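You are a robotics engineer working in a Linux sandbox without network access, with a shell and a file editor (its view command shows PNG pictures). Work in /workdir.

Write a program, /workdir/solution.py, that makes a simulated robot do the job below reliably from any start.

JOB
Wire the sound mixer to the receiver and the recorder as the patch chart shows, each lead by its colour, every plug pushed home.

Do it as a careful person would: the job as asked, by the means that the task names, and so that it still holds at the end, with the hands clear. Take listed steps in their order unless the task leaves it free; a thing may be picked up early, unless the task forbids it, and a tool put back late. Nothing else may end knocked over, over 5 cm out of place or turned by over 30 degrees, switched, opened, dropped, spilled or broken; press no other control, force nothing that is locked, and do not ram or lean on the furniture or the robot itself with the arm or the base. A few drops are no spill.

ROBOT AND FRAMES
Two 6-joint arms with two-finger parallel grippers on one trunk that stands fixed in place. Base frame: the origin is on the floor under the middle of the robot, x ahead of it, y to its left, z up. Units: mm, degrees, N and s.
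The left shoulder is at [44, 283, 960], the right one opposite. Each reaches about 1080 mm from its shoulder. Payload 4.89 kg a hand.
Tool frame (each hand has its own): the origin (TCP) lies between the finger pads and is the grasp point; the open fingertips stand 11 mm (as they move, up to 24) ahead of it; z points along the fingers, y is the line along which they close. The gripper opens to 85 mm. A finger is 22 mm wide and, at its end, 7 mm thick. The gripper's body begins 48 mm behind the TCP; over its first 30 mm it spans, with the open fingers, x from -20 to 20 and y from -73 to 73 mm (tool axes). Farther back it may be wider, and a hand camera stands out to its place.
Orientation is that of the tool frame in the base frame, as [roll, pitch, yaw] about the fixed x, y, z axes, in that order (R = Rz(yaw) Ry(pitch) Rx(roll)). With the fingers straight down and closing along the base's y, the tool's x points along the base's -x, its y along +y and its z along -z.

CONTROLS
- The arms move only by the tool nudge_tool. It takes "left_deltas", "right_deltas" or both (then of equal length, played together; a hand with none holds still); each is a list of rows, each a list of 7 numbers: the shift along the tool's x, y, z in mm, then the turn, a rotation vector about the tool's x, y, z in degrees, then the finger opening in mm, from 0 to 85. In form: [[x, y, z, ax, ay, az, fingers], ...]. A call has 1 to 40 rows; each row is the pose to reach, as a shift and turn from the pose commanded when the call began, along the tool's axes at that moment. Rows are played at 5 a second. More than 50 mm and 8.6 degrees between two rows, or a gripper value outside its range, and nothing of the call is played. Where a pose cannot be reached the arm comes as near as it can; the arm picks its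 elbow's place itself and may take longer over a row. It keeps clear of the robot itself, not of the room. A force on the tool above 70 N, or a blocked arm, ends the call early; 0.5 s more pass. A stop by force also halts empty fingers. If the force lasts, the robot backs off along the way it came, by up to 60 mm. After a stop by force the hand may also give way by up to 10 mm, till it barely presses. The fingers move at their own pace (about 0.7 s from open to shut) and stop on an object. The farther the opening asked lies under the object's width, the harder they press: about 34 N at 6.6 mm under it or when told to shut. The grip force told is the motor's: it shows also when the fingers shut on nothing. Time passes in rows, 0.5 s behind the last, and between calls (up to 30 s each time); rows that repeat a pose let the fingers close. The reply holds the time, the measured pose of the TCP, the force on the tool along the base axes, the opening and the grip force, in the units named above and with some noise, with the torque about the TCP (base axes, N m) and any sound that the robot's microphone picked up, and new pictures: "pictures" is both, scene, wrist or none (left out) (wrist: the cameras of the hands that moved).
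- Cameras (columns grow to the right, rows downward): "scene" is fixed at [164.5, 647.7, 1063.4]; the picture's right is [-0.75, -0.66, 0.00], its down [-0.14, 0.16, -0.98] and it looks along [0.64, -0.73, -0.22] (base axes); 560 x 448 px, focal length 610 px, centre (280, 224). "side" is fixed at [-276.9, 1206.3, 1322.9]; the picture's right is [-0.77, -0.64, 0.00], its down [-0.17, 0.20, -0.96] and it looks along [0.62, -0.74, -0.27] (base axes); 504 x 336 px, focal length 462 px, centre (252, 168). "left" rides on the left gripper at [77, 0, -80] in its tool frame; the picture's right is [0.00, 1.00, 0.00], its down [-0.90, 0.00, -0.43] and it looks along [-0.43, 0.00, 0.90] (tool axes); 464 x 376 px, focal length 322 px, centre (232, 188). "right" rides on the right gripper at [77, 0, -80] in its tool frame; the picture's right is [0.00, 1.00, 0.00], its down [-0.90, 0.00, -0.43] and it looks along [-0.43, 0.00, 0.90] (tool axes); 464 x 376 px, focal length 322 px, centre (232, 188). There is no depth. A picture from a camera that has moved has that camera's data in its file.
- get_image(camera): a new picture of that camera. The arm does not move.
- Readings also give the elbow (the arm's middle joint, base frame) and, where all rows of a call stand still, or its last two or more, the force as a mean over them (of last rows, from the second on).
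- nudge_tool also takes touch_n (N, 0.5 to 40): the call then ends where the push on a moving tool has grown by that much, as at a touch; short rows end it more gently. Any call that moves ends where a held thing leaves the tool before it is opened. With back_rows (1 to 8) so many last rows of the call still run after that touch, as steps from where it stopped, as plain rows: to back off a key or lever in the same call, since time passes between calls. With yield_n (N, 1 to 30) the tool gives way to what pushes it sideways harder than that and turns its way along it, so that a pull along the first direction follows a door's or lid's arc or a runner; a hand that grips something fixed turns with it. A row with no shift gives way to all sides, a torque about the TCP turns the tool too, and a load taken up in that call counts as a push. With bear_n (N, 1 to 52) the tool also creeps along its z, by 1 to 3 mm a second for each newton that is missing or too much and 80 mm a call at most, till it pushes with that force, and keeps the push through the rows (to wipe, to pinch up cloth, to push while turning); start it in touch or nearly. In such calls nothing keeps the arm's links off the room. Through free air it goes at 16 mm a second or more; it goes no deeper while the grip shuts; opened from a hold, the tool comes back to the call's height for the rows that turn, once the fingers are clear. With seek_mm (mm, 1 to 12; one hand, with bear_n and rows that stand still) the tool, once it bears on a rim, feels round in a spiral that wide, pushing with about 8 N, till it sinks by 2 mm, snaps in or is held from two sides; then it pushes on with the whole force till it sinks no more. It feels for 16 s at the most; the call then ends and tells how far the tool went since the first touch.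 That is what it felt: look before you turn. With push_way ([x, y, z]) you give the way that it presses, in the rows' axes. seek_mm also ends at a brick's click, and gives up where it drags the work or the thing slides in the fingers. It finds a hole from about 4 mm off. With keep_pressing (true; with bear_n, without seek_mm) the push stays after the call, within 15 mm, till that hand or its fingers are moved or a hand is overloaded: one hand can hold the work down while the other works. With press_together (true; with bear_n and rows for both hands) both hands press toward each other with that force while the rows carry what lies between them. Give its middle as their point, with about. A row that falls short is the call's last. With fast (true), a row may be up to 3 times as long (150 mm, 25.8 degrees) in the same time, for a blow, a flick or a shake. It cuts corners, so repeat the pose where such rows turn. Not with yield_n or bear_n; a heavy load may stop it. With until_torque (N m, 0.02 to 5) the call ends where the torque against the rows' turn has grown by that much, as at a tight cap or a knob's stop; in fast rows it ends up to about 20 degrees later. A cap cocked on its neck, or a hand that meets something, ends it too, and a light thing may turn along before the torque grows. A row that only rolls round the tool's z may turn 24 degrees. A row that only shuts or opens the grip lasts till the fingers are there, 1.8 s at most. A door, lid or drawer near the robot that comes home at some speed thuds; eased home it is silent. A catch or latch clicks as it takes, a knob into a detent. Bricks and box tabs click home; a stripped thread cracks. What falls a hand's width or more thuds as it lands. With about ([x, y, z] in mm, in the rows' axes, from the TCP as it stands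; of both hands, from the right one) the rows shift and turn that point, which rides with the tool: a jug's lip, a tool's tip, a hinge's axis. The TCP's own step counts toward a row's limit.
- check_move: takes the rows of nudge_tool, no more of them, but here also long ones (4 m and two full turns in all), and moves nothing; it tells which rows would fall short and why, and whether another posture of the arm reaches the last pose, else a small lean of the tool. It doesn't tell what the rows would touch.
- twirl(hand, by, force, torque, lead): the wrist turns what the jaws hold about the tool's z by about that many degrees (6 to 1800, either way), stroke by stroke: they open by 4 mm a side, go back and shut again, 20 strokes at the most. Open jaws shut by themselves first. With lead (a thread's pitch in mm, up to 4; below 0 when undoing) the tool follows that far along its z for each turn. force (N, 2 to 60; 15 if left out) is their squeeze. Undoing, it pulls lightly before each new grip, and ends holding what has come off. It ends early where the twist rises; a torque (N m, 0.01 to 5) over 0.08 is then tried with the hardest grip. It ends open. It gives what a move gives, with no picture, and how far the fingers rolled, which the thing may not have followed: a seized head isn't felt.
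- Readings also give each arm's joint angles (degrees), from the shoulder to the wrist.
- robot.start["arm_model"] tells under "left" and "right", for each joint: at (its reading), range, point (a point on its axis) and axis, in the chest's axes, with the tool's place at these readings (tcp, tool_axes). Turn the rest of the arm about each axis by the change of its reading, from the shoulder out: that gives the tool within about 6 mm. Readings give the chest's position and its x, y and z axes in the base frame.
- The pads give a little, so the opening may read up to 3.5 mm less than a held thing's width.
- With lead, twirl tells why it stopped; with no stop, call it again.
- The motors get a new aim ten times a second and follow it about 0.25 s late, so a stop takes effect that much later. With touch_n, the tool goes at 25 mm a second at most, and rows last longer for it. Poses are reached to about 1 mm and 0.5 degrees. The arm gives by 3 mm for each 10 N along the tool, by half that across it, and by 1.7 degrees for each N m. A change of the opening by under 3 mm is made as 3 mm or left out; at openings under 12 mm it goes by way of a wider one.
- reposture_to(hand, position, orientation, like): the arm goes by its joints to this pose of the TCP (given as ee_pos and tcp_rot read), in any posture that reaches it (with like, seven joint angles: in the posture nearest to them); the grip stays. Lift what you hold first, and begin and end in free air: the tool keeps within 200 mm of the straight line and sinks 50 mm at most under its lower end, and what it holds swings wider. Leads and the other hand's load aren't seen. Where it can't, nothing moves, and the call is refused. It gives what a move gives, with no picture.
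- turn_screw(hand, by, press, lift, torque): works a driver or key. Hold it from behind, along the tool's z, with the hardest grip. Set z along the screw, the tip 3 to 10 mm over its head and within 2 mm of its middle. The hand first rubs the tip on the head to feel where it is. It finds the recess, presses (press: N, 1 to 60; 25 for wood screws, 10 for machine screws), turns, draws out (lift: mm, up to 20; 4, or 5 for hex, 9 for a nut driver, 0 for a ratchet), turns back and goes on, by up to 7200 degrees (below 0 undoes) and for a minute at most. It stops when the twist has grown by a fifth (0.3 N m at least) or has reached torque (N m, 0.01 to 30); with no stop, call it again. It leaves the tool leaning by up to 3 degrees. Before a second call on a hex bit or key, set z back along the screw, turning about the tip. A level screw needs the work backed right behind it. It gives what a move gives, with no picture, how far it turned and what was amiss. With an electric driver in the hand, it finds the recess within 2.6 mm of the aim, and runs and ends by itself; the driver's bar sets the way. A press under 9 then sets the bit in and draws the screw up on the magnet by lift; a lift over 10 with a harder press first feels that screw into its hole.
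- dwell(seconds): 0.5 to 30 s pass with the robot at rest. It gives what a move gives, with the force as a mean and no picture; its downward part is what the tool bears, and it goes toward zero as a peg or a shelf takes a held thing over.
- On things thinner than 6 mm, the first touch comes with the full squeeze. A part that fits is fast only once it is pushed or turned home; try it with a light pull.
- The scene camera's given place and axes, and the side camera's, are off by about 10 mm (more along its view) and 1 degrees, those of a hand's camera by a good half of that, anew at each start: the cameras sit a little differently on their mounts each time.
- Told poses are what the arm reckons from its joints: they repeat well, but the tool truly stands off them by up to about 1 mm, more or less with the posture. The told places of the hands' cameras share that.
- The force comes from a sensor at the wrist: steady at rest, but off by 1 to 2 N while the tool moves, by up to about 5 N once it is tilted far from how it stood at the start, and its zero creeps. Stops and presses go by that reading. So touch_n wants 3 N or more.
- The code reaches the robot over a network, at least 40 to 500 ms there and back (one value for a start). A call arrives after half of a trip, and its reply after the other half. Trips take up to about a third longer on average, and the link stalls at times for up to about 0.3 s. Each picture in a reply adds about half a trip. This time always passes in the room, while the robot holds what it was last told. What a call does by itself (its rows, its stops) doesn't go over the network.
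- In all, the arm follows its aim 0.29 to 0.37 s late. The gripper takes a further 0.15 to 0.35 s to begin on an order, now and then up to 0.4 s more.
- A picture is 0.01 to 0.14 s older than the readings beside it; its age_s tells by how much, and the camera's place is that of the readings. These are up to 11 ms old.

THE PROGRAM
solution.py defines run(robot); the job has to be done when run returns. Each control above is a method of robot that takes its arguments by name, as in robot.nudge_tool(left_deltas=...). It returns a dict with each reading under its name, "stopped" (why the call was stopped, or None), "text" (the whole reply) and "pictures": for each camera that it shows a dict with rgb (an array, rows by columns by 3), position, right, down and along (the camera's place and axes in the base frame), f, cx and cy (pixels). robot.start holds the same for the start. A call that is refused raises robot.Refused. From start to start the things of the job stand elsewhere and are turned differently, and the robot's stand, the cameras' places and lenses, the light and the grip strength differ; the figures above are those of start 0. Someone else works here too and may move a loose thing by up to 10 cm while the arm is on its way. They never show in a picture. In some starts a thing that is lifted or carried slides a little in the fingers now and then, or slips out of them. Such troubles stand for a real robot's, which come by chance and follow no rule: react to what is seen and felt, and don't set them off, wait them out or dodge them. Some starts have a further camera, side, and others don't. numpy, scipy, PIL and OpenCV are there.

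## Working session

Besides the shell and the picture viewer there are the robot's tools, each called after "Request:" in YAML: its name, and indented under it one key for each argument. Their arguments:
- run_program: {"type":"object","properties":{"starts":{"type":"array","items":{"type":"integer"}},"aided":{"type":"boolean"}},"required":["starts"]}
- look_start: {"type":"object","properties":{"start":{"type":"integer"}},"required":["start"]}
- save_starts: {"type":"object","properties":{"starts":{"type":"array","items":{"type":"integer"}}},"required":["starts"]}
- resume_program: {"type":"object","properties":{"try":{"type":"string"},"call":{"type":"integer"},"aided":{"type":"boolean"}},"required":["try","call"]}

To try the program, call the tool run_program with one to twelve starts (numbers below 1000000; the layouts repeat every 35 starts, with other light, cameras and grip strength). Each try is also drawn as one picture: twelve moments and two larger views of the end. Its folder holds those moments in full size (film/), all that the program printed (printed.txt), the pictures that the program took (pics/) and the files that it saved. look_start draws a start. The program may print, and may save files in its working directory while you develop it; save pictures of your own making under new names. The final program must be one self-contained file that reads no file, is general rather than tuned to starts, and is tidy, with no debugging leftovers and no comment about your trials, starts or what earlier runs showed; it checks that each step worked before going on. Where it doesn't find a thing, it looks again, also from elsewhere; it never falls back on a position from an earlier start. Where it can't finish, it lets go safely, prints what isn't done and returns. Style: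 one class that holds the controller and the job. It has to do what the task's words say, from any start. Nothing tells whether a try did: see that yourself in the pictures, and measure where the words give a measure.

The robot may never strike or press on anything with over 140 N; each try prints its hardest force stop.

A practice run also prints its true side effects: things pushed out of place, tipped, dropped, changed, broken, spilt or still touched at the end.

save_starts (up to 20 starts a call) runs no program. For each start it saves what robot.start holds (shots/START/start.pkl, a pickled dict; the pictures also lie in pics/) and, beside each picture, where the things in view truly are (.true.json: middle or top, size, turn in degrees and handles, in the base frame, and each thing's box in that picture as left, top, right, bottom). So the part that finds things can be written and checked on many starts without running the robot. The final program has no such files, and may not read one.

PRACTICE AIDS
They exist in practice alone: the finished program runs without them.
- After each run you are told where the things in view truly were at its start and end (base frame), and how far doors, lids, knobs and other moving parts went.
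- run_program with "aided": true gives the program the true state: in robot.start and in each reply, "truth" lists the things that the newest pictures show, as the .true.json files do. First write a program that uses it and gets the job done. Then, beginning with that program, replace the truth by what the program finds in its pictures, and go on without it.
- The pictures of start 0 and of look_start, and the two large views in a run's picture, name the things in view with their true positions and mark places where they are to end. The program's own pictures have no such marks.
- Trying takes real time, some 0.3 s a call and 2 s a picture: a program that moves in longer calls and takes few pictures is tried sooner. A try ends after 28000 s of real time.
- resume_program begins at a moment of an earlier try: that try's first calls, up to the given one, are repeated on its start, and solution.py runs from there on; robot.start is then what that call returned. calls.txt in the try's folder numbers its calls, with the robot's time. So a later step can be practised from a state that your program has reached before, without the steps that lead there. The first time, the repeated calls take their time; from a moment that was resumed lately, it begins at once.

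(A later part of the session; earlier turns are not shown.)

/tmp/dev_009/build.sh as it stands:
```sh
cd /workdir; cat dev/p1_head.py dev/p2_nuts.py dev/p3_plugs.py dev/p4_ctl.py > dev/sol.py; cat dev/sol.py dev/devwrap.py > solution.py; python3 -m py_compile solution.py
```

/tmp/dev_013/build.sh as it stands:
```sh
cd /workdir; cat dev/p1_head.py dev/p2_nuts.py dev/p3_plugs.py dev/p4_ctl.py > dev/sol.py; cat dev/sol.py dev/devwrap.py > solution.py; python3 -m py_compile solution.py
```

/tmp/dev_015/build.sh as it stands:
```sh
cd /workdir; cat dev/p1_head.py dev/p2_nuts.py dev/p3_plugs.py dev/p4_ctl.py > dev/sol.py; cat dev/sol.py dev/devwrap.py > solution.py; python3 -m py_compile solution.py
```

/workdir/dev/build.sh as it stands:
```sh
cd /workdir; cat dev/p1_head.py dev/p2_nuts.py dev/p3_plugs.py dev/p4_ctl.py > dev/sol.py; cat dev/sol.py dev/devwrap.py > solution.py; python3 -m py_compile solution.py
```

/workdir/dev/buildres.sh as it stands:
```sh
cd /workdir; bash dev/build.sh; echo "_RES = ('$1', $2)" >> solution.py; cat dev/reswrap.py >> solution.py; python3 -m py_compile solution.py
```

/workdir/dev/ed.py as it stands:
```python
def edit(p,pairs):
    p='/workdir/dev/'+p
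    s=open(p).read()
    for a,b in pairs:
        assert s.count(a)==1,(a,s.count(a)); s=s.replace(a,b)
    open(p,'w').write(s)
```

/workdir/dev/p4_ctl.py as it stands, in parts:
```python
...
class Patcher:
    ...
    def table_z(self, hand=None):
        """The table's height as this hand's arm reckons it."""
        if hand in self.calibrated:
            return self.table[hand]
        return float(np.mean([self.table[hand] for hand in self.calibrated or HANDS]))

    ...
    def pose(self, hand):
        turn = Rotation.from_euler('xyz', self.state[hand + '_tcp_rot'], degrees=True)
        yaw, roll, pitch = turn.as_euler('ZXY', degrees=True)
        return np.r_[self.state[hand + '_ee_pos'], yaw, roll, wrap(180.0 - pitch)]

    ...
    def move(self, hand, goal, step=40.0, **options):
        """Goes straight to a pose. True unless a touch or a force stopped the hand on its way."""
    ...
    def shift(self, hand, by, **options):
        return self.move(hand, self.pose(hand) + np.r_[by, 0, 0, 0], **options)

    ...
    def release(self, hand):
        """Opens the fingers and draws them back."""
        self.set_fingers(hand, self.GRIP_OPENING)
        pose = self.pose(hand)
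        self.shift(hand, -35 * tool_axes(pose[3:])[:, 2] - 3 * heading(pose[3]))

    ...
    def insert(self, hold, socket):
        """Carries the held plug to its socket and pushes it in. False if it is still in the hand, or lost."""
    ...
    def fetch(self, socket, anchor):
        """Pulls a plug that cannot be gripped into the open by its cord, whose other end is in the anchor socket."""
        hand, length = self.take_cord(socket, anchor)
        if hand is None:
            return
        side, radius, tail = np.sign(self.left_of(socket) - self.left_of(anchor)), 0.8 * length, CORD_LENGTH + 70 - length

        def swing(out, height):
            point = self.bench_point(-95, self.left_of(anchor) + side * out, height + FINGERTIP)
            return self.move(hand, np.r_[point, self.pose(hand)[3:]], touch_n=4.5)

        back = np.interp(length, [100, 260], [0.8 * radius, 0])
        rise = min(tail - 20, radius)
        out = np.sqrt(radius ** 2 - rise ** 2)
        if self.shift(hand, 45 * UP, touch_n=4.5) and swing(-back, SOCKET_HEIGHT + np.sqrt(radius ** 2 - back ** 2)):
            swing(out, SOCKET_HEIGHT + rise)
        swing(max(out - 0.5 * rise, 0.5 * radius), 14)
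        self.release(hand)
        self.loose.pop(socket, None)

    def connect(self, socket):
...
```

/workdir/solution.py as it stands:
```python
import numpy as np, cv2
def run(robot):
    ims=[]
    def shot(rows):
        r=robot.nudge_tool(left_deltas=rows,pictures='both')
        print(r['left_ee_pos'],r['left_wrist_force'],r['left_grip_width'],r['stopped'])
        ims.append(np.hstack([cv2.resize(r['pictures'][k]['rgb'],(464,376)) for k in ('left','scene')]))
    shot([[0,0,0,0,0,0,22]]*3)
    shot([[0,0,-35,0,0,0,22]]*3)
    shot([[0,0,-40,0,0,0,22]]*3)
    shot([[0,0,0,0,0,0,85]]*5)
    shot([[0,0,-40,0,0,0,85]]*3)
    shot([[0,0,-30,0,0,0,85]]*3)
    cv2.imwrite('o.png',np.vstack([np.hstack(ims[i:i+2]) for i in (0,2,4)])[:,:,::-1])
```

View /workdir/runs/020_start78/o.png

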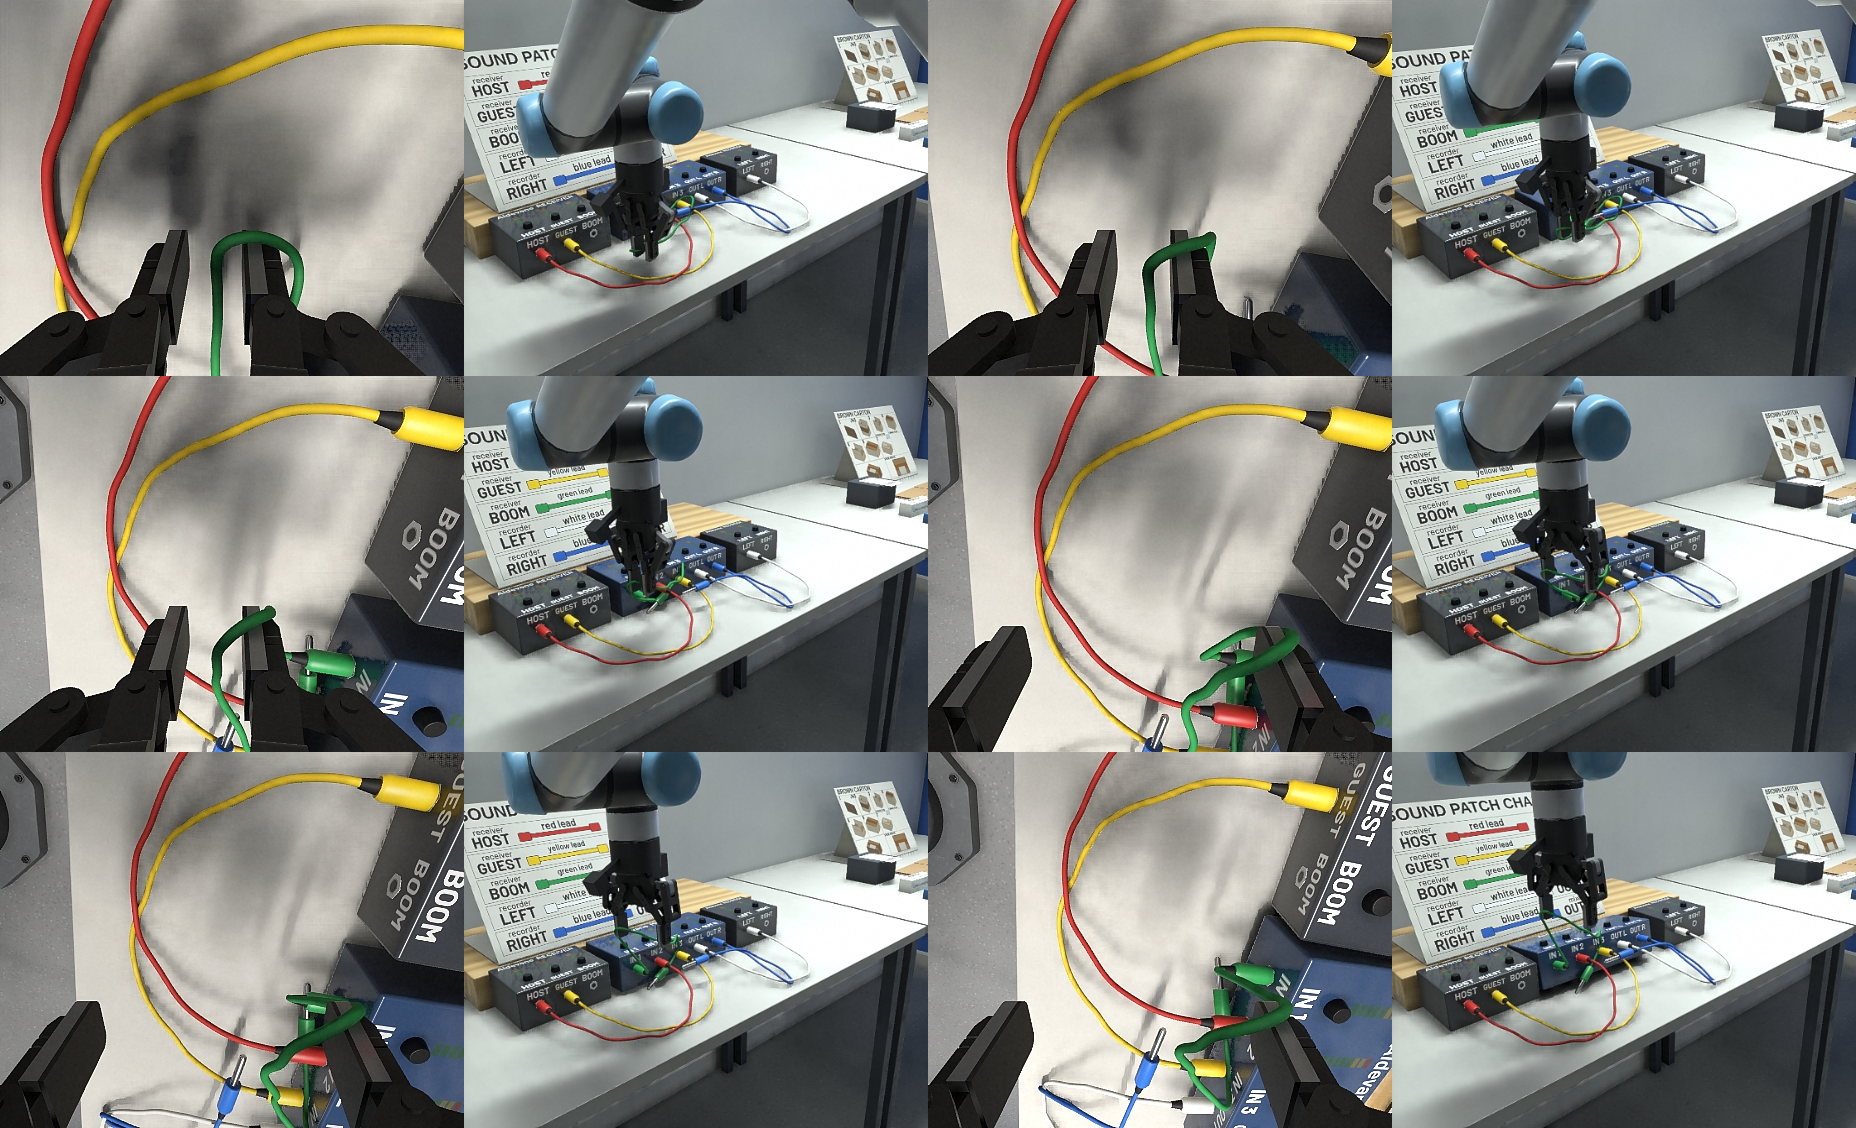

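```bash
cd /workdir && grep -n "take_cord\|fetch\|# traced\|# cord" runs/019_start78/log.txt | head -40; grep -n -A14 "release<fetch" runs/019_start78/log.txt | head -60
```

```text
61:46 1869.6 l view<look<take_cord [787.2 114.4 973.1   0.2   0.  -10.3] F [-0.2 -1.   0.4] w 85.2  PIC15 
62:# traced ('receiver', 'BOOM') 47
65:49 1878.3 l land<take_cord<fetch [712.5   7.3 774.1 -79.4  -0.1   0.3] F [ 0.6 -1.   0.6] w 22.4   
66:50 1880.4 l land<take_cord<fetch [712.6   7.2 768.2 -79.4   0.    0.3] F [-0.2 -1.3  1.6] w 22.4 TOUCH  
67:51 1881.4 l take_cord<fetch [712.6   7.1 769.  -79.4  -0.1   0.3] F [-0.3 -1.4  1. ] w 22.4   
68:# cord namespace(colour='green', place=array([712.6,   6.5, 747.3, -79.1]), length=136.0) 3.9057353990652928
69:52 1883.4 l set_fingers<take_cord<fetch<connect [712.7   7.1 769.1 -78.9  -0.1   0.3] F [ 0.2 -1.   0.5] w 2.7   
70:53 1885.9 l fetch<connect [712.8   7.7 814.1 -78.9  -0.1   0.3] F [ 2.1 -0.6 -0.4] w 2.7   
71:54 1890.2 l swing<fetch<connect [758.3   1.7 877.5 -78.9  -0.1   0.3] F [ 2.   0.5 -3.4] w 2.7 TOUCH  
72:55 1897.2 l swing<fetch<connect [764.9 120.5 780.4 -78.9  -0.1   0.3] F [-0.1 -2.2  0.6] w 2.7   
73:56 1899.0 l set_fingers<release<fetch<connect [764.9 120.4 780.4 -78.9  -0.1   0.3] F [-0.2 -1.2  0.1] w 21.9   
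74:57 1899.9 l release<fetch [764.5 124.  814.7 -78.9   0.    0.4] F [-0.4 -1.9 -0.1] w 21.9   
262:204 2248.1 r view<look<take_cord [ 787.3 -217.1  976.3    0.1   -0.1   -9.9] F [-1.7  0.6  0.1] w 85.2  PIC54 
263:# traced ('recorder', 'RIGHT') 1
427:328 2541.1 l view<look<take_cord [786.1 114.1 974.6  -0.1   0.   -9.7] F [ 0.2 -1.5  0.5] w 85.2  PIC93 
428:# traced ('receiver', 'BOOM') 1
430:330 2543.8 l view<look<take_cord [785.9 104.7 975.8 -25.    0.1 -10. ] F [-0.2 -1.1 -0.3] w 85.2  PIC94 
431:# traced ('receiver', 'BOOM') 1
712:545 3009.1 l view<look<take_cord [784.1 123.  974.8  25.    0.1 -10.1] F [-1.  -0.8  0.5] w 85.2  PIC155 
713:# traced ('receiver', 'BOOM') 1
801:612 3176.3 r view<look<take_cord [ 788.4 -217.   976.3   -0.    -0.   -10.1] F [-1.4  0.2 -0.5] w 85.2  PIC176 
802:# traced ('recorder', 'RIGHT') 1
1059:800 3583.5 r view<look<take_cord [ 787.  -211.4  975.     0.2    0.2   -9.9] F [-1.5 -0.2  0.3] w 84.8  PIC228 
1060:# traced ('recorder', 'RIGHT') 1
1129:852 3719.9 r view<look<take_cord [ 784.5 -222.1  976.4  -24.9    0.    -9.8] F [-1.5 -0.1 -0.1] w 84.8  PIC246 
1130:# traced ('recorder', 'RIGHT') 1
1203:907 3849.8 l view<look<take_cord [787.7 176.3 975.6   0.   -0.2  -9.8] F [-0.1 -1.3  1.7] w 85.2  PIC265 
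1204:# traced ('receiver', 'BOOM') 1
1206:909 3852.4 l view<look<take_cord [785.9 167.9 975.6 -25.1  -0.1 -10.2] F [ 0.  -1.   1.4] w 85.2  PIC266 
1207:# traced ('receiver', 'BOOM') 1
1277:962 3991.3 r view<look<take_cord [ 785.3 -203.2  975.2   24.7    0.   -10.2] F [-1.4  0.3 -0.1] w 84.8  PIC284 
1278:# traced ('recorder', 'RIGHT') 1
1281:965 4000.9 l view<look<take_cord [785.3 186.3 976.8  25.1  -0.2  -9.8] F [ 0.  -1.1  2.3] w 85.2  PIC285 
1282:# traced ('receiver', 'BOOM') 1
1352:1018 4140.6 r view<look<take_cord [ 786.6 -211.3  975.1   -0.    -0.   -10.1] F [-1.4 -0.2 -0.5] w 84.8  PIC303 
1353:# traced ('recorder', 'RIGHT') 1
1422:1070 4274.1 r view<look<take_cord [ 784.6 -221.6  975.4  -24.9   -0.1   -9.8] F [-1.8  0.5 -0.8] w 84.8  PIC321 
1423:# traced ('recorder', 'RIGHT') 1
1465:1097 4336.0 l view<look<take_cord [787.5 177.2 975.1   0.2  -0.3 -10.1] F [-0.3 -1.2  0.9] w 85.2  PIC330 
1466:# traced ('receiver', 'BOOM') 1
73:56 1899.0 l set_fingers<release<fetch<connect [764.9 120.4 780.4 -78.9  -0.1   0.3] F [-0.2 -1.2  0.1] w 21.9   
74:57 1899.9 l release<fetch [764.5 124.  814.7 -78.9   0.    0.4] F [-0.4 -1.9 -0.1] w 21.9   
75-58 1901.1 l park [764.3 123.1 864.9 -79.   -0.1   0.4] F [ 0.3 -2.8 -1.7] w 21.9   
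76-59 1904.9 l park<travel [ 482.7  573.8 1053.3   20.2    0.1    0.4] F [-0.2 -0.9  0.3] w 85.2   
77-60 1909.8 r travel<look [777.8 -33.5 974.7  -0.1  -0.1  -9.8] F [-1.4  0.3  0.1] w 85.2   
78-61 1911.7 r view<look<survey [777.5 -32.3 975.   -0.1  -0.1  -9.8] F [-1.3  0.1  0.1] w 85.2  PIC16 
79-# spotted []
80-62 1916.0 r park<travel [ 482.5 -574.2 1050.7  -20.     0.2   -0.4] F [-1.4  0.  -0.1] w 85.2   
81-63 1919.2 l travel<look [776.6 256.9 975.5  -0.2  -0.1  -9.9] F [ 0.1 -1.2  0.1] w 85.2   
82-64 1920.1 l view<look<survey [776.6 256.9 975.4  -0.1  -0.2  -9.8] F [ 0.4 -0.9  0.3] w 85.2  PIC17 
83-# spotted []
84-65 1923.3 l park<travel [ 483.7  574.  1052.6   19.9   -0.1   -0.3] F [ 0.  -0.7  0.9] w 85.2   
85-66 1927.0 r travel<look [ 776.8 -323.6  975.5   -0.3   -0.3   -9.7] F [-1.9  0.2  0.2] w 85.2   
86-67 1928.9 r view<look<survey [ 776.8 -323.7  975.6   -0.3   -0.3   -9.7] F [-2.1 -0.1  0.3] w 85.2  PIC18 
87-# spotted []
88-68 1931.9 r park<travel [ 483.9 -574.4 1049.7  -19.8    0.1    0.2] F [-1.4  0.1  0. ] w 85.2   
```

```bash
cd /workdir && cat dev/ed.py && python3 - <<'E'
import sys; sys.path.insert(0,'dev')
from ed import edit
edit('dev/p4_ctl.py',[('''        back = np.interp(length, [100, 260], [0.8 * radius, 0])
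        rise = min(tail - 20, radius)
        out = np.sqrt(radius ** 2 - rise ** 2)
        if self.shift(hand, 45 * UP, touch_n=4.5) and swing(-back, SOCKET_HEIGHT + np.sqrt(radius ** 2 - back ** 2)):
            swing(out, SOCKET_HEIGHT + rise)
        swing(max(out - 0.5 * rise, 0.5 * radius), 14)
        self.release(hand)
        self.loose.pop(socket, None)
''','''        taken = self.pose(hand) + np.r_[8 * UP, 0, 0, 0]
        back = np.interp(length, [100, 260], [0.8 * radius, 0])
        rise = min(tail - 20, radius)
        out = np.sqrt(radius ** 2 - rise ** 2)
        if not (self.shift(hand, 45 * UP, touch_n=4.5) and swing(-back, SOCKET_HEIGHT + np.sqrt(radius ** 2 - back ** 2))
                and swing(out, SOCKET_HEIGHT + rise) and swing(max(out - 0.5 * rise, 0.5 * radius), 14)):
            self.move(hand, taken, touch_n=8)
        self.release(hand)
        self.slip_off(hand, taken)
        self.loose.pop(socket, None)

    def slip_off(self, hand, low):
        """Raises the open hand beyond a cord's length. Where one hangs on a finger, it turns out of it at a low pose."""
        for turn in (0, 60, -60, 120, -120, 0):
            if self.shift(hand, (self.table_z() + self.HANGING_HEIGHT - self.pose(hand)[2]) * UP, touch_n=3.5):
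                return
            self.move(hand, low + [0, 0, 0, turn, 0, 0], touch_n=8)
''')])
E
bash dev/buildres.sh 015_start78 759; python3 dev/lg.py 015_start78 | cut -c1-210 | sed -n 1,140p
```

```text
def edit(p,pairs):
    p='/workdir/dev/'+p
    s=open(p).read()
    for a,b in pairs:
        assert s.count(a)==1,(a,s.count(a)); s=s.replace(a,b)
    open(p,'w').write(s)

@23 p9 calibration right 33 [1.5 -5.7 3.3 -0.3 0.3 -0.2 780.1 850.8 -37.8 3.4 856.1 -272.1 1.3] [0.1 0.2 0.4] | see13:b807/85/93(0.83),r746/-191/-88(0.82),y771/-204/-62(0.79),w770/105/68(0.74),g816/-189/-92(0.6
@46 p20 calibration left 42 [7.7 -1.1 -5 -0.5 -0 -0.2 780.6 851.5 -36.8 3.3 860 209.6 0 ] [0.2 0.3 0.5] | see21:y691/230/91(0.92),r724/256/92(0.92),b807/82/92(0.86),g827/257/90(0.83),w769/103/68(0.72) | see22:b
@54 p23 RIGHT [809.3 -360.7 746.8 -90 ] r r5 t0 c5.0 [0, 0] landed 0 22 -0.8 closed24 -0.7 | see25:w684/-332/-96(0.77)
@72 p25 LEFT [683.5 -331.8 746.8 -95.5] r r0 t0 c0.0 [0, 0] landed 0 22 -0.8 closed26 -0.4 | see27: | see28:y691/230/90(0.94),r724/256/92(0.92),g828/138/88(0.84) | see29:g827/139/88(0.91)
@97 p29 BOOM [826.9 139.3 747.3 88 ] l r-20 t0 c20.0 [0, 3] landed 0 22 -0.4 closed30 0.4 | see31:y691/230/91(0.97),r724/256/92(0.93)
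@114 p31 HOST [724.2 256.3 747.3 92.5] l r0 t0 c0.0 [0, 7] landed 0 22 -0.8 closed32 -0.4 | see33:y690/232/98(0.95),b771/209/112(0.81)
@132 p33 GUEST [689.6 232.1 747.3 98 ] l r0 t0 c0.0 [0, 0] landed 0 22 -0.9 closed34 -0.7 | see35:y736/-9/-88(0.86) | see36:b800/-233/-90(0.81),y737/-12/-90(0.76),g818/45/-70(0.66),w760/84/65(0.6),r749/22/-86(0
@164 p40 OUT R [771.4 210.1 747.3 114 ] l r0 t0 c15.2 [0, 47] | see41:b798/-233/-90(0.93)
@169 p41 RIGHT [798.3 -232.6 746.8 -90 ] r r5 t0 c5.0 [0, 0] landed 0 22 -0.8 closed42 -0.4 lift (mixer, OUT R) 26.7 [-569.9] h0.8 box43[851 -37.9 3.4] 0.84 h0.4 entered 11.6 pushed T 20.5 | see45:w760/82/64(0.
@195 p45 OUT L [760.1 82.3 746.8 64 ] r r0 t0 c3.9 [0, 56] | see46:w742/-358/-86(0.67)
@200 p46 LEFT [742.5 -358.2 746.8 -85.5] r r0 t0 c0.0 [0, 32] landed 0 18 -0.8 closed47 -0.7 lift (mixer, OUT L) -98.0 [-544.9] h0.8 box48[852.6 -38.6 3.9] 0.92 h0.8 entered 12.4 pushed T 17.1 | see50:r746/16/-
@243 p55 IN 1 [804.7 -293.5 746.8 55.5] r r0 t10 c13.0 [0, 0] | see56:r765/462/91(0.96) | see57:y732/393/92(0.93),r765/462/92(0.85) | see58:y732/393/92(0.92),r766/462/92(0.83) | see59:y731/394/92(0.93) | see60:
@265 p63 BOOM [804.9 -293.3 746.8 55.5] r r0 t10 c13.0 [0, 0] landed 0 22 -0.9 closed64 -0.1 lift (mixer, IN 1) -350.9 [69.9] <thud@275> h-1.1 box65[853.2 -38.4 4 ] 0.68 h-1.0 entered 11.6 pushed T 35.4 | see67
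@292 p67 IN 2 [745.2 16.1 747.3 -91 ] l r0 t0 c1.2 [0, 167] landed -54 12 3.6 closed68 0.2 h0.2 box69[861.1 -32.8 0.1] 0.89 h-0.1 entered 12.0 pushed T 18.9 | see71:g817/-79/-4(0.76),y756/-61/-90(0.74)
@317 p71 IN 3 [755.7 -61.3 747.3 -89.5] l r0 t0 c5.7 [50, 34] landed -12 18 -0.5 closed72 -0.5 h0.4 box73[860.7 -33 -0.1] 0.86 h0.2 entered 12.2 pushed F 15.7 pushed F 2.0 pull 13.8 | see75: | see76:w834/-198/5
@391 p92 GUEST [735.1 333.2 747.3 86.5] l r0 t0 c0.0 [0, 118] landed 0 22 3.4 closed93 -0.1 h-0.1 box94[859.7 209.5 0.2] 0.86 h-0.1 entered 12.3 pushed T 20.8 | see96: | see97:r739/344/68(0.9) | see98:r738/344/
@420 p98 HOST [738.2 344.1 747.3 67.5] l r0 t0 c0.0 [0, 5] landed 0 22 -0.7 closed99 0.0 h-0.5 box100[861.1 209.6 -0.2] 0.85 h-0.5 entered 11.8 pushed T 19.3 | see102:w834/-197/51(0.75)
@444 p102 LEFT [834.3 -197 746.8 51 ] r r0 t40 c26.4 [0, 4] landed 0 22 -0.9 closed103 -2.8 h1.6 | see105:w833/-195/51(0.77)
@464 p105 LEFT [833 -195 746.8 51 ] r r0 t40 c25.2 [0, 11] landed 0 22 -1.1 closed106 -1.5 h2.4 | see108:w833/-194/50(0.73)
@484 p108 LEFT [833.2 -194.2 746.8 50 ] r r0 t40 c25.2 [0, 8] landed 0 22 -1.1 closed109 -1.0 h2.5 | see111:b740/-29/108(0.48)
@504 p111 RIGHT [740.1 -29.3 746.8 107.5] r r0 t0 c0.8 [32, 53] landed -54 12 -0.7 closed112 8.2 h0.2 box113[856.1 -271.9 1.5] 0.9 h-1.0 entered 6.1 pushed F 1.7 pushed F 1.6 pull 0.4 | see115:b744/-34/106(0.77
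@536 p115 RIGHT [744 -33.5 746.8 106 ] r r0 t0 c0.9 [0, 36] landed 0 18 2.9 closed116 None | see117:b743/-34/107(0.81)
@550 p117 RIGHT [743.4 -33.8 746.8 107 ] r r0 t0 c0.8 [0, 21] landed 0 22 2.5 closed118 None | see119:b745/-36/108(0.71),w803/-243/12(0.63) | see120: | see121:w802/-244/15(0.74) | see122: | see123: | see124: | 
@606 p134 LEFT [802.3 -244.1 746.8 14 ] r r0 t0 c0.0 [0, 0] landed 0 22 -0.8 closed135 0.2 h0.0 box136[858.7 -273.1 2 ] 0.87 h-0.7 entered 12.0 pushed T 22.9 | see138:b743/-34/105(0.8)
@629 p138 RIGHT [742.9 -34.2 746.8 105 ] r r0 t0 c0.8 [0, 26] landed 0 22 2.9 closed139 None | see140:b744/-34/106(0.82)
@643 p140 RIGHT [744.2 -33.5 746.8 105.5] r r0 t0 c0.9 [0, 36] landed 0 18 2.9 closed141 None | see142:b745/-35/105(0.81)
@657 p142 RIGHT [745.2 -34.8 746.8 105 ] r r0 t0 c0.9 [0, 42] landed -40 12 -0.7 closed143 None | see144:b749/-33/104(0.75) | see145: | see146: | see147: | see148: | see149: | see150: | see151: | see152: | see1
@715 p159 RIGHT [746.9 -32.2 746.8 102 ] r r0 t0 c1.0 [0, 38] landed -24 18 -0.9 closed160 None | see161:b746/-34/103(0.78)
@730 p161 RIGHT [745.7 -34.2 746.8 103 ] r r0 t0 c0.9 [0, 37] landed -24 18 -0.6 closed162 None | see163:b746/-34/103(0.79)
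@745 p163 RIGHT [745.8 -34.1 746.8 103 ] r r0 t0 c0.9 [0, 37] landed -24 18 -0.9 closed164 None box165[861.4 -34 0.1] 0.97
@759 p165 gaps {OUT R: -0.2, IN 1: -0.2, IN 3: 4.1, OUT L: -0.2, IN 2: -0.4} closed166 -0.7 pushed F 1.8 pushed F 3.9 box167[861 209.8 0.1] 0.9
@772 p167 gaps {GUEST: -0.4, HOST: -0.8} box168[860.9 -269.9 -0.1] 0.96
@775 p168 gaps {LEFT: 0.0} box169[861.6 -34.2 0.1] 0.92
@777 p169 gaps {OUT R: -0.2, IN 1: -0.4, IN 3: 3.5, OUT L: -0.2, IN 2: -0.2} closed170 -0.5 pushed F 0.7 pushed F 4.3 box171[861.2 209.8 -0.1] 0.9
@790 p171 gaps {GUEST: -0.6, HOST: -0.2} box172[860.7 -269.9 -0.2] 0.97
@793 p172 gaps {LEFT: -0.4} box173[861.2 -34 0.1] 0.93
@795 p173 gaps {OUT R: -0.4, IN 1: -0.4, IN 3: 3.5, OUT L: -0.4, IN 2: -0.4} closed174 -0.4 pushed F 1.7 pushed F 1.8 box175[861.4 209.6 -0.1] 0.9
@808 p175 gaps {GUEST: -0.6, HOST: 0.0} box176[860.7 -269.9 -0.2] 0.97
@811 p176 gaps {LEFT: -0.2}
@812 p176 END filled 8 tries {BOOM: 9, LEFT: 4, RIGHT: 9} real 1398Traceback (most recent call last):
  File "<stdin>", line 3, in <module>
  File "/workdir/dev/ed.py", line 3, in edit
    s=open(p).read()
      ~~~~^^^
FileNotFoundError: [Errno 2] No such file or directory: '/workdir/dev/dev/p4_ctl.py'
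```

Request:
resume_program:
  try: "015_start78"
  call: 759
  aided: true

```text
start 78: the program ran to its end; ended at 4980 s after 1404 calls; force stops 0; side effects: none; picture: runs/021_start78/film.png
truly, at the start (base frame, mm): red jack lead middle [736.0, 33.0, 743.0]; red jack plug middle [723.0, 266.0, 747.0], turned 3.0 degrees; red jack plug middle [745.0, -200.0, 747.0], turned 13.0 degrees; yellow jack lead middle [707.0, 9.0, 745.0]; yellow jack plug middle [691.0, 240.0, 747.0], turned 2.0 degrees; yellow jack plug middle [773.0, -210.0, 747.0], turned -62.0 degrees; green jack lead middle [827.0, 34.0, 745.0]; green jack plug middle [826.0, 267.0, 747.0], turned 0.0 degrees; green jack plug middle [814.0, -198.0, 747.0], turned -179.0 degrees; white jack lead middle [713.0, -110.0, 744.0]; white jack plug middle [773.0, 114.0, 747.0], turned -30.0 degrees; white jack plug middle [683.0, -341.0, 747.0], turned -4.0 degrees; blue jack lead middle [810.0, -137.0, 744.0]; blue jack plug middle [805.0, 95.0, 747.0], turned -38.0 degrees; blue jack plug middle [810.0, -369.0, 747.0], turned 0.0 degrees; sound recorder middle [916.0, -270.0, 780.0], turned -89.0 degrees
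truly, at the end (base frame, mm): red jack lead middle [682.0, 305.0, 759.0]; red jack plug middle [866.0, 370.0, 780.0], turned -114.0 degrees; red jack plug middle [676.0, 168.0, 780.0], turned -102.0 degrees; yellow jack lead middle [667.0, 250.0, 755.0]; yellow jack plug middle [845.0, 324.0, 780.0], turned -113.0 degrees; yellow jack plug middle [667.0, 119.0, 780.0], turned 90.0 degrees; green jack lead middle [608.0, 182.0, 657.0]; green jack plug middle [681.0, 218.0, 780.0], turned -90.0 degrees; green jack plug middle [603.0, 188.0, 452.0], turned -44.0 degrees; white jack lead middle [695.0, -89.0, 758.0]; white jack plug middle [854.0, -232.0, 780.0], turned -68.0 degrees; white jack plug middle [666.0, 69.0, 780.0], turned -157.0 degrees; blue jack lead middle [610.0, 3.0, 709.0]; blue jack plug middle [627.0, 0.0, 610.0], turned 30.0 degrees; blue jack plug middle [660.0, 19.0, 780.0], turned 80.0 degrees
Not done: the green plug is not known to be home in BOOM of the receiver.
Not done: the blue plug is not known to be home in RIGHT of the recorder.
```

```bash
cd /workdir && python3 - <<'E'
import sys; sys.path.insert(0,'dev')
from ed import edit
edit('p4_ctl.py',[('''        back = np.interp(length, [100, 260], [0.8 * radius, 0])
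        rise = min(tail - 20, radius)
        out = np.sqrt(radius ** 2 - rise ** 2)
        if self.shift(hand, 45 * UP, touch_n=4.5) and swing(-back, SOCKET_HEIGHT + np.sqrt(radius ** 2 - back ** 2)):
            swing(out, SOCKET_HEIGHT + rise)
        swing(max(out - 0.5 * rise, 0.5 * radius), 14)
        self.release(hand)
        self.loose.pop(socket, None)
''','''        taken = self.pose(hand) + np.r_[8 * UP, 0, 0, 0]
        back = np.interp(length, [100, 260], [0.8 * radius, 0])
        rise = min(tail - 20, radius)
        out = np.sqrt(radius ** 2 - rise ** 2)
        if not (self.shift(hand, 45 * UP, touch_n=4.5) and swing(-back, SOCKET_HEIGHT + np.sqrt(radius ** 2 - back ** 2))
                and swing(out, SOCKET_HEIGHT + rise) and swing(max(out - 0.5 * rise, 0.5 * radius), 14)):
            self.move(hand, taken, touch_n=8)
        self.release(hand)
        self.slip_off(hand, taken)
        self.loose.pop(socket, None)

    def slip_off(self, hand, low):
        """Raises the open hand beyond a cord's length. Where one hangs on a finger, it turns out of it at a low pose."""
        for turn in (0, 60, -60, 120, -120, 0):
            if self.shift(hand, (self.table_z() + self.HANGING_HEIGHT - self.pose(hand)[2]) * UP, touch_n=3.5):
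                return
            self.move(hand, low + [0, 0, 0, turn, 0, 0], touch_n=8)
''')])
E
bash dev/buildres.sh 015_start78 759 && grep -c slip_off solution.py
```

```text
2
```

Request:
resume_program:
  try: "015_start78"
  call: 759
  aided: true

```text
start 78: the program ran to its end; ended at 4533 s after 1068 calls; force stops 0; side effects: none; picture: runs/022_start78/film.png
truly, at the start (base frame, mm): red jack lead middle [736.0, 33.0, 743.0]; red jack plug middle [723.0, 266.0, 747.0], turned 3.0 degrees; red jack plug middle [745.0, -200.0, 747.0], turned 13.0 degrees; yellow jack lead middle [707.0, 9.0, 745.0]; yellow jack plug middle [691.0, 240.0, 747.0], turned 2.0 degrees; yellow jack plug middle [773.0, -210.0, 747.0], turned -62.0 degrees; green jack lead middle [827.0, 34.0, 745.0]; green jack plug middle [826.0, 267.0, 747.0], turned 0.0 degrees; green jack plug middle [814.0, -198.0, 747.0], turned -179.0 degrees; white jack lead middle [713.0, -110.0, 744.0]; white jack plug middle [773.0, 114.0, 747.0], turned -30.0 degrees; white jack plug middle [683.0, -341.0, 747.0], turned -4.0 degrees; blue jack lead middle [810.0, -137.0, 744.0]; blue jack plug middle [805.0, 95.0, 747.0], turned -38.0 degrees; blue jack plug middle [810.0, -369.0, 747.0], turned 0.0 degrees; sound recorder middle [916.0, -270.0, 780.0], turned -89.0 degrees
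truly, at the end (base frame, mm): red jack lead middle [743.0, 134.0, 762.0]; red jack plug middle [856.0, 260.0, 780.0], turned -89.0 degrees; red jack plug middle [856.0, 17.0, 780.0], turned -94.0 degrees; yellow jack lead middle [745.0, 85.0, 758.0]; yellow jack plug middle [856.0, 210.0, 780.0], turned -88.0 degrees; yellow jack plug middle [856.0, -33.0, 780.0], turned 95.0 degrees; green jack lead middle [789.0, -22.0, 790.0]; green jack plug middle [856.0, 67.0, 780.0], turned -83.0 degrees; green jack plug middle [850.0, 12.0, 760.0], turned 10.0 degrees; white jack lead middle [734.0, -172.0, 761.0]; white jack plug middle [856.0, -239.0, 780.0], turned -55.0 degrees; white jack plug middle [856.0, -83.0, 780.0], turned -113.0 degrees; blue jack lead middle [735.0, -209.0, 765.0]; blue jack plug middle [856.0, -299.0, 780.0], turned 90.0 degrees; blue jack plug middle [856.0, -133.0, 780.0], turned 92.0 degrees
Not done: the yellow plug is not known to be home in IN 3 of the mixer.
Not done: the green plug is not known to be home in BOOM of the receiver.
```

```bash
cd /workdir && grep -n "take_cord\|fetch\|# traced\|# cord\|slip_off" runs/022_start78/log.txt | cut -c1-150 | head -70; cat dev/pv.py; cat dev/res.py
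```

```text
61:46 1869.5 l view<look<take_cord [785.1 113.7 974.6  -0.3   0.   -9.9] F [ 0.1 -1.2  0.6] w 85.2  PIC15 
62:# traced ('receiver', 'BOOM') 47
65:49 1878.1 l land<take_cord<fetch [712.4   8.3 774.4 -79.1  -0.1  -0.1] F [ 0.  -0.8  0. ] w 22.4   
66:50 1880.3 l land<take_cord<fetch [712.9   8.1 768.5 -79.    0.   -0.1] F [-0.6 -1.1  0.9] w 22.4 TOUCH  
67:51 1881.3 l take_cord<fetch [712.8   8.2 769.2 -79.   -0.1  -0.1] F [-0.2 -1.2 -0.4] w 22.4   
68:# cord namespace(colour='green', place=array([712.9,   6.8, 747.3, -79.1]), length=136.0) 4.105735399065338
69:52 1883.3 l set_fingers<take_cord<fetch<connect [712.8   8.2 769.3 -79.    0.3   0.3] F [ 0.8 -1.3 -0.3] w 2.7   
70:53 1885.8 l fetch<connect [713.7   8.  814.1 -79.1   0.2   0.3] F [ 1.9 -1.1 -0.7] w 2.7   
71:54 1889.8 l swing<fetch<connect [754.9   1.5 872.6 -79.1   0.2   0.4] F [ 2.1  0.7 -3.1] w 2.7 TOUCH  
72:55 1894.7 l fetch<connect<wire [711.1   8.3 778.  -79.    0.3   0.3] F [ 0.1 -1.3  0.2] w 2.7   
73:56 1896.7 l set_fingers<release<fetch<connect [711.    8.2 777.9 -79.    0.3   0.3] F [ 0.1 -1.   0.2] w 21.9   
74:57 1897.7 l release<fetch [710.9  10.9 813.6 -79.    0.2   0.1] F [ 0.3 -1.   0.2] w 21.9   
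75:58 1899.9 l slip_off<fetch [711.5  10.9 842.  -79.1   0.2   0.1] F [ 2.2 -0.6 -1.5] w 21.9 TOUCH  
76:59 1903.3 l slip_off<fetch<connect [711.8   8.4 777.1 -79.    0.3   0.3] F [ 0.5 -0.8  0.5] w 21.9   
77:60 1907.5 l slip_off<fetch [711.8   8.5 854.3 -79.1   0.4   0.4] F [ 0.4 -0.8  0. ] w 21.9 TOUCH  
78:61 1911.3 l slip_off<fetch<connect [713.    8.4 777.7 -18.8   0.4   0.2] F [ 1.1 -0.7  1.1] w 21.9   
79:62 1929.1 l slip_off<fetch [ 712.4    9.7 1202.5  -18.8    0.3    0.3] F [-0.2 -0.9  0.4] w 21.9   ['left hand out of reach, approached as far as t
140:108 2055.7 l view<look<take_cord [784.4 104.5 974.3 -25.2   0.2 -10.1] F [-0.7 -1.8  0.2] w 85.2  PIC31 
141:# traced ('receiver', 'BOOM') 18
144:111 2064.3 l land<take_cord<fetch [ 712.4  -10.2  774.5 -108.8   -0.1    0. ] F [ 0.2 -1.   0.8] w 21.9   
145:112 2066.5 l land<take_cord<fetch [ 713.    -9.7  768.1 -108.9    0.1   -0.1] F [-0.6 -0.9  1.9] w 21.9 TOUCH  
146:113 2067.5 l take_cord<fetch [ 713.1   -9.7  769.1 -108.9    0.1    0. ] F [-0.1 -1.2  0.4] w 21.9   
147:# cord namespace(colour='green', place=array([ 712.3,  -10.4,  747.3, -109.1]), length=136.0) 4.0057353990653155
148:114 2069.3 l set_fingers<take_cord<fetch<connect [ 713.2   -9.7  769.4 -109.2    0.1    0. ] F [ 0.2 -1.5  0.4] w 0.0   
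149:115 2071.3 l set_fingers<release<take_cord<fetch [ 713.1   -9.7  769.4 -109.2    0.1    0. ] F [-0.3 -1.7  0.6] w 21.9   
150:116 2072.2 l release<take_cord [ 714.2   -6.5  804.4 -109.2    0.1    0. ] F [ 0.1 -1.6  0. ] w 21.9   
274:210 2299.1 l view<look<take_cord [785.9 123.5 975.8  24.8  -0.1  -9.9] F [ 0.1 -1.3  0.7] w 85.2  PIC55 
275:# traced ('receiver', 'BOOM') 26
279:214 2310.5 l land<take_cord<fetch [ 737.5   14.6  774.9 -139.9    0.1   -0.1] F [1.2 0.2 1.5] w 22.4   
280:215 2312.2 l land<take_cord<fetch [ 737.3   14.3  771.9 -139.9    0.1   -0.1] F [ 1.3 -0.1  2.7] w 22.4 TOUCH  
281:216 2313.2 l take_cord<fetch [ 737.    14.   773.3 -140.5    0.1   -0.1] F [ 1.6 -0.1  0.8] w 22.4   
282:# cord namespace(colour='green', place=array([ 736.4,   13.3,  747.3, -140.1]), length=104.0) 8.205735399065247
283:217 2315.1 l set_fingers<take_cord<fetch<connect [ 737.    14.2  773.5 -140.5    0.1   -0.1] F [ 0.3 -0.5  0.7] w 3.2   
284:218 2317.7 l fetch<connect [ 737.    14.   818.7 -140.5    0.1   -0.1] F [-0.1 -1.1  0.2] w 3.2   
285:219 2320.4 l swing<fetch<connect [ 765.6    2.9  855.2 -140.4    0.1   -0.1] F [ 0.7  0.5 -2. ] w 3.2   
286:220 2324.1 l swing<fetch<connect [ 767.1   61.   883.8 -140.5    0.1    0. ] F [ 1.6 -1.2 -4.8] w 3.2 TOUCH  
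287:221 2329.5 l fetch<connect<wire [ 736.1   13.6  783.7 -140.5    0.1   -0.2] F [0.3 0.1 0.6] w 3.2   
288:222 2331.5 l set_fingers<release<fetch<connect [ 735.9   13.5  782.8 -140.5    0.1   -0.1] F [ 0.6 -0.5  0.1] w 22.4   
289:223 2332.5 l release<fetch [ 738.1   15.2  817.5 -140.5    0.1   -0.2] F [ 0.2 -0.5 -0.4] w 22.4   
290:224 2347.5 l slip_off<fetch [ 739.5   16.2 1173.5 -140.5    0.2   -0.2] F [ 1.  -0.7  0.1] w 22.4   ['left hand out of reach, approached as far as
352:271 2466.2 l view<look<take_cord [786.6 114.  974.5  -0.1   0.2  -9.9] F [ 0.4 -1.5  0.8] w 85.2  PIC71 
353:# traced ('receiver', 'BOOM') 47
356:274 2476.2 l land<take_cord<fetch [ 743.3    7.   773.8 -141.1    0.4    0. ] F [ 0.9 -0.7  0.4] w 22.4   
357:275 2478.3 l land<take_cord<fetch [ 744.3    6.8  768.5 -141.    -0.     0.1] F [ 1.2 -0.6  2.1] w 22.4 TOUCH  
358:276 2479.2 l take_cord<fetch [ 743.4    6.8  769.4 -141.    -0.     0. ] F [ 1.  -1.3  1.2] w 22.4   
359:# cord namespace(colour='green', place=array([ 742.9,    6.4,  747.3, -141.1]), length=104.0) 4.30573539906527
360:277 2481.2 l set_fingers<take_cord<fetch<connect [ 743.5    6.8  769.7 -141.    -0.     0. ] F [ 0.1 -0.9  0.9] w 0.0   
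361:278 2483.5 l set_fingers<release<take_cord<fetch [ 743.4    6.8  769.7 -141.    -0.     0. ] F [-0.1 -0.7  0.8] w 21.9   
362:279 2484.5 l release<take_cord [ 745.9    8.5  804.  -141.    -0.     0. ] F [ 0.2 -0.8  0.8] w 21.9   
425:327 2611.1 l view<look<take_cord [785.5 105.2 974.1 -25.    0.1 -10. ] F [ 0.  -0.8  0.1] w 85.2  PIC87 
426:# traced ('receiver', 'BOOM') 31
429:330 2620.3 l land<take_cord<fetch [ 750.5    8.9  774.2 -129.1    0.3    0. ] F [ 0.3 -1.   0.7] w 22.4   
430:331 2622.9 l land<take_cord<fetch [ 749.7    9.5  764.1 -129.1   -0.2    0. ] F [ 0.  -0.5  1.3] w 22.4 TOUCH  
431:332 2623.9 l take_cord<fetch [ 749.7    9.4  765.7 -129.1   -0.2    0. ] F [-0.1 -0.4  0.5] w 22.4   
432:# cord namespace(colour='green', place=array([ 749.5,    8.4,  747.3, -129.1]), length=96.0) 0.6057353990653382
433:333 2625.6 l set_fingers<take_cord<fetch<connect [ 749.7    9.4  765.8 -129.1   -0.2    0. ] F [ 0.  -0.4  0.7] w 0.0   
434:334 2627.6 l set_fingers<release<take_cord<fetch [ 749.8    9.5  765.8 -129.1   -0.2    0. ] F [-0.1 -0.3  0.5] w 21.9   
435:335 2628.6 l release<take_cord [ 751.2   11.4  800.5 -129.1   -0.2    0. ] F [ 0.5 -0.6 -0.4] w 21.9   
524:400 2792.6 l view<look<take_cord [788.  114.8 976.   -0.1  -0.2  -9.9] F [ 0.3 -1.   0.1] w 85.2  PIC107 
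525:# traced ('receiver', 'BOOM') 47
528:403 2802.7 l land<take_cord<fetch [ 743.8    7.7  774.2 -141.8    0.2   -0.4] F [ 0.7 -0.8  0.5] w 21.9   
529:404 2805.5 l land<take_cord<fetch [ 743.3    7.2  764.2 -142.3    0.2    0.1] F [ 0.1 -0.3  1.1] w 21.9 TOUCH  
530:405 2806.5 l take_cord<fetch [ 743.1    7.3  765.3 -142.3    0.3    0.1] F [ 0.4 -0.5  0.6] w 21.9   
531:# cord namespace(colour='green', place=array([ 742.5,    6.8,  747.3, -141.9]), length=104.0) 0.2057353990652473
532:406 2808.4 l set_fingers<take_cord<fetch<connect [ 743.2    7.4  765.4 -142.3    0.3    0.1] F [0.  0.  0.7] w 0.0   
533:407 2810.2 l set_fingers<release<take_cord<fetch [ 743.2    7.3  765.4 -142.3    0.3    0.1] F [ 0.2 -0.1  0.3] w 21.9   
534:408 2811.2 l release<take_cord [ 745.     9.3  800.  -142.3    0.3    0.1] F [ 0.1 -0.7  0.5] w 21.9   
642:490 3032.0 l view<look<take_cord [786.4 105.7 973.9 -25.2  -0.2 -10.2] F [-0.8 -1.2  0.5] w 85.2  PIC134 
643:# traced ('receiver', 'BOOM') 31
646:493 3041.2 l land<take_cord<fetch [ 749.8    8.3  774.2 -133.8   -0.1   -0.1] F [-0.3 -0.6  0.8] w 21.6   
"""pv.py run idx,idx,... [cols scale crop] -> dev/o.png"""
import sys, pickle, cv2, numpy as np
sys.path.insert(0,'/workdir/dev')
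from sheet import sheet
def load(run):
    d=pickle.load(open(f'/workdir/runs/{run}/pics.pkl','rb'))
    for p in d['pics']:
        p['pic']['rgb']=cv2.imdecode(p['pic']['png'],1)
    return d
if __name__=='__main__':
    d=load(sys.argv[1]); idx=[]
    for t in sys.argv[2].split(','):
        if '-' in t: a,b=t.split('-'); idx+=list(range(int(a),int(b)+1))
        else: idx.append(int(t))
    idx=[i for i in idx if i<len(d['pics'])]
    cols=int(sys.argv[3]) if len(sys.argv)>3 else 3; sc=float(sys.argv[4]) if len(sys.argv)>4 else 1
    crop=[int(v) for v in sys.argv[5].split(',')] if len(sys.argv)>5 else [0,0,464,376]
    sheet([np.ascontiguousarray(d['pics'][i]['pic']['rgb'][crop[1]:crop[3],crop[0]:crop[2],::-1]) for i in idx],'/workdir/dev/o.png',cols,sc,[f"{i} {d['pics'][i]['hand'][0]} {d['pics'][i]['who'][:30]}" for i in idx])
"""res.py RUNPREFIX: one line per try"""
import sys,glob,re,os
for d in sorted(glob.glob(f'/workdir/runs/{sys.argv[1]}*'),key=lambda d:(d.split('/')[-1][:3],int(d.split('start')[1]))):
    if not os.path.exists(d+'/log.txt'): continue
    L=open(d+'/log.txt').read().split('\n')
    calls=[l for l in L if l[:1].isdigit()]
    end=[l for l in L if l.startswith('# END')]
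    n=lambda w:sum(w in l for l in L)
    print(d.split('/')[-1],'calls',len(calls),'t',calls[-1].split()[1],'pics',n('PIC'),'picks',n('# pick'),'lift',n('# lift'),'STOP',n('STOP'),'thud',n('thud'),re.sub(r"\('\w+', '([\w ]+)'\)",r'\1',end[0][6:]) if end else 'running')
```

View /workdir/runs/022_start78/film.png

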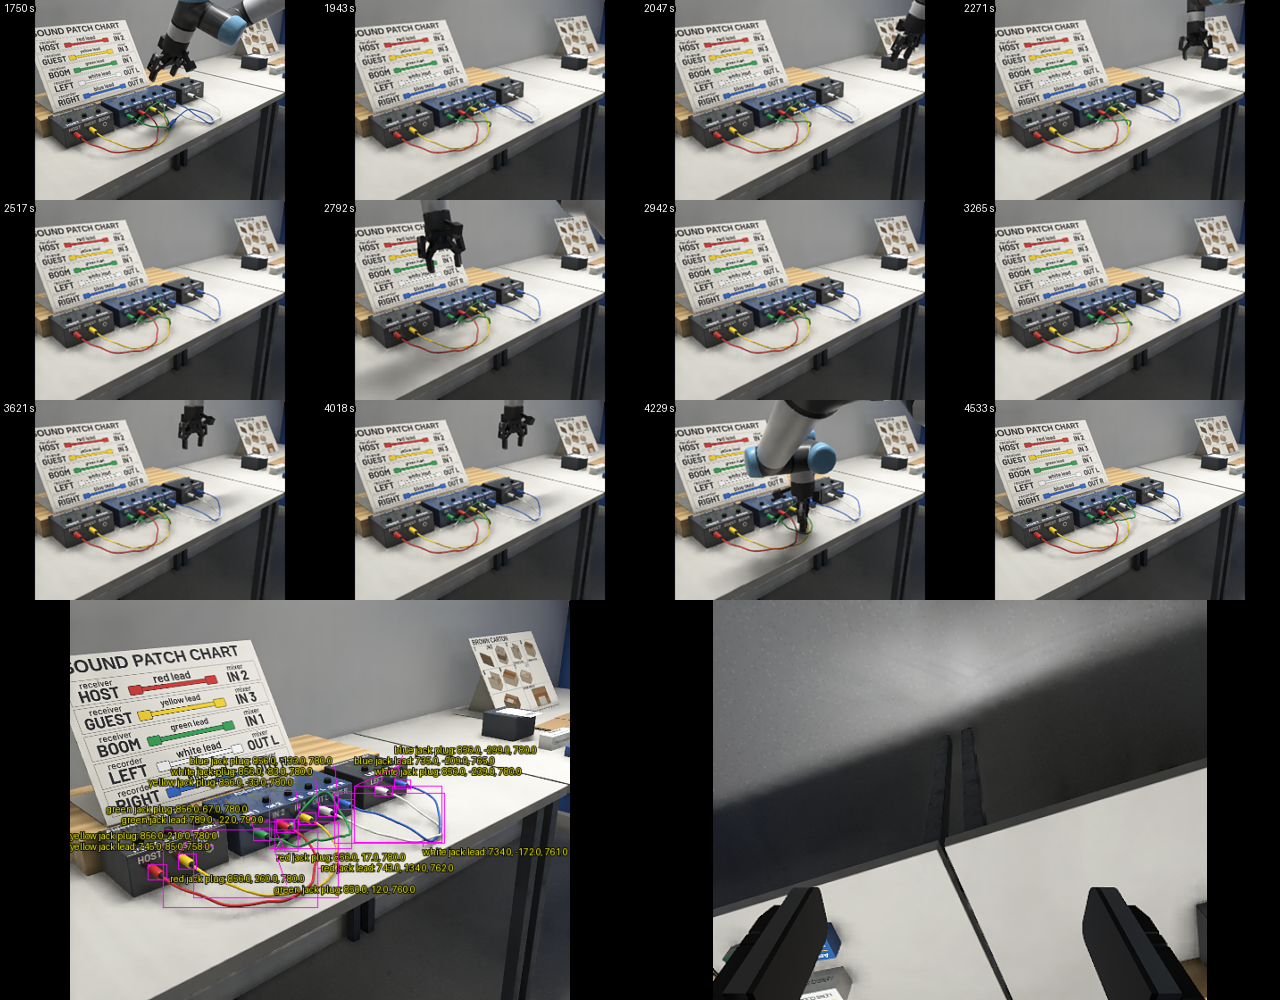

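```bash
cd /workdir && bash dev/build.sh && tail -3 solution.py | cut -c1-100
```

```text
    finally:
        d.note('END filled', len(d.filled), 'tries', {k: v for k, v in d.tries.items() if v > 1}, 'r
        _pk.dump(dict(pics=d.pics, labels=d.labels, mount=d.mount), open('pics.pkl', 'wb'))
```

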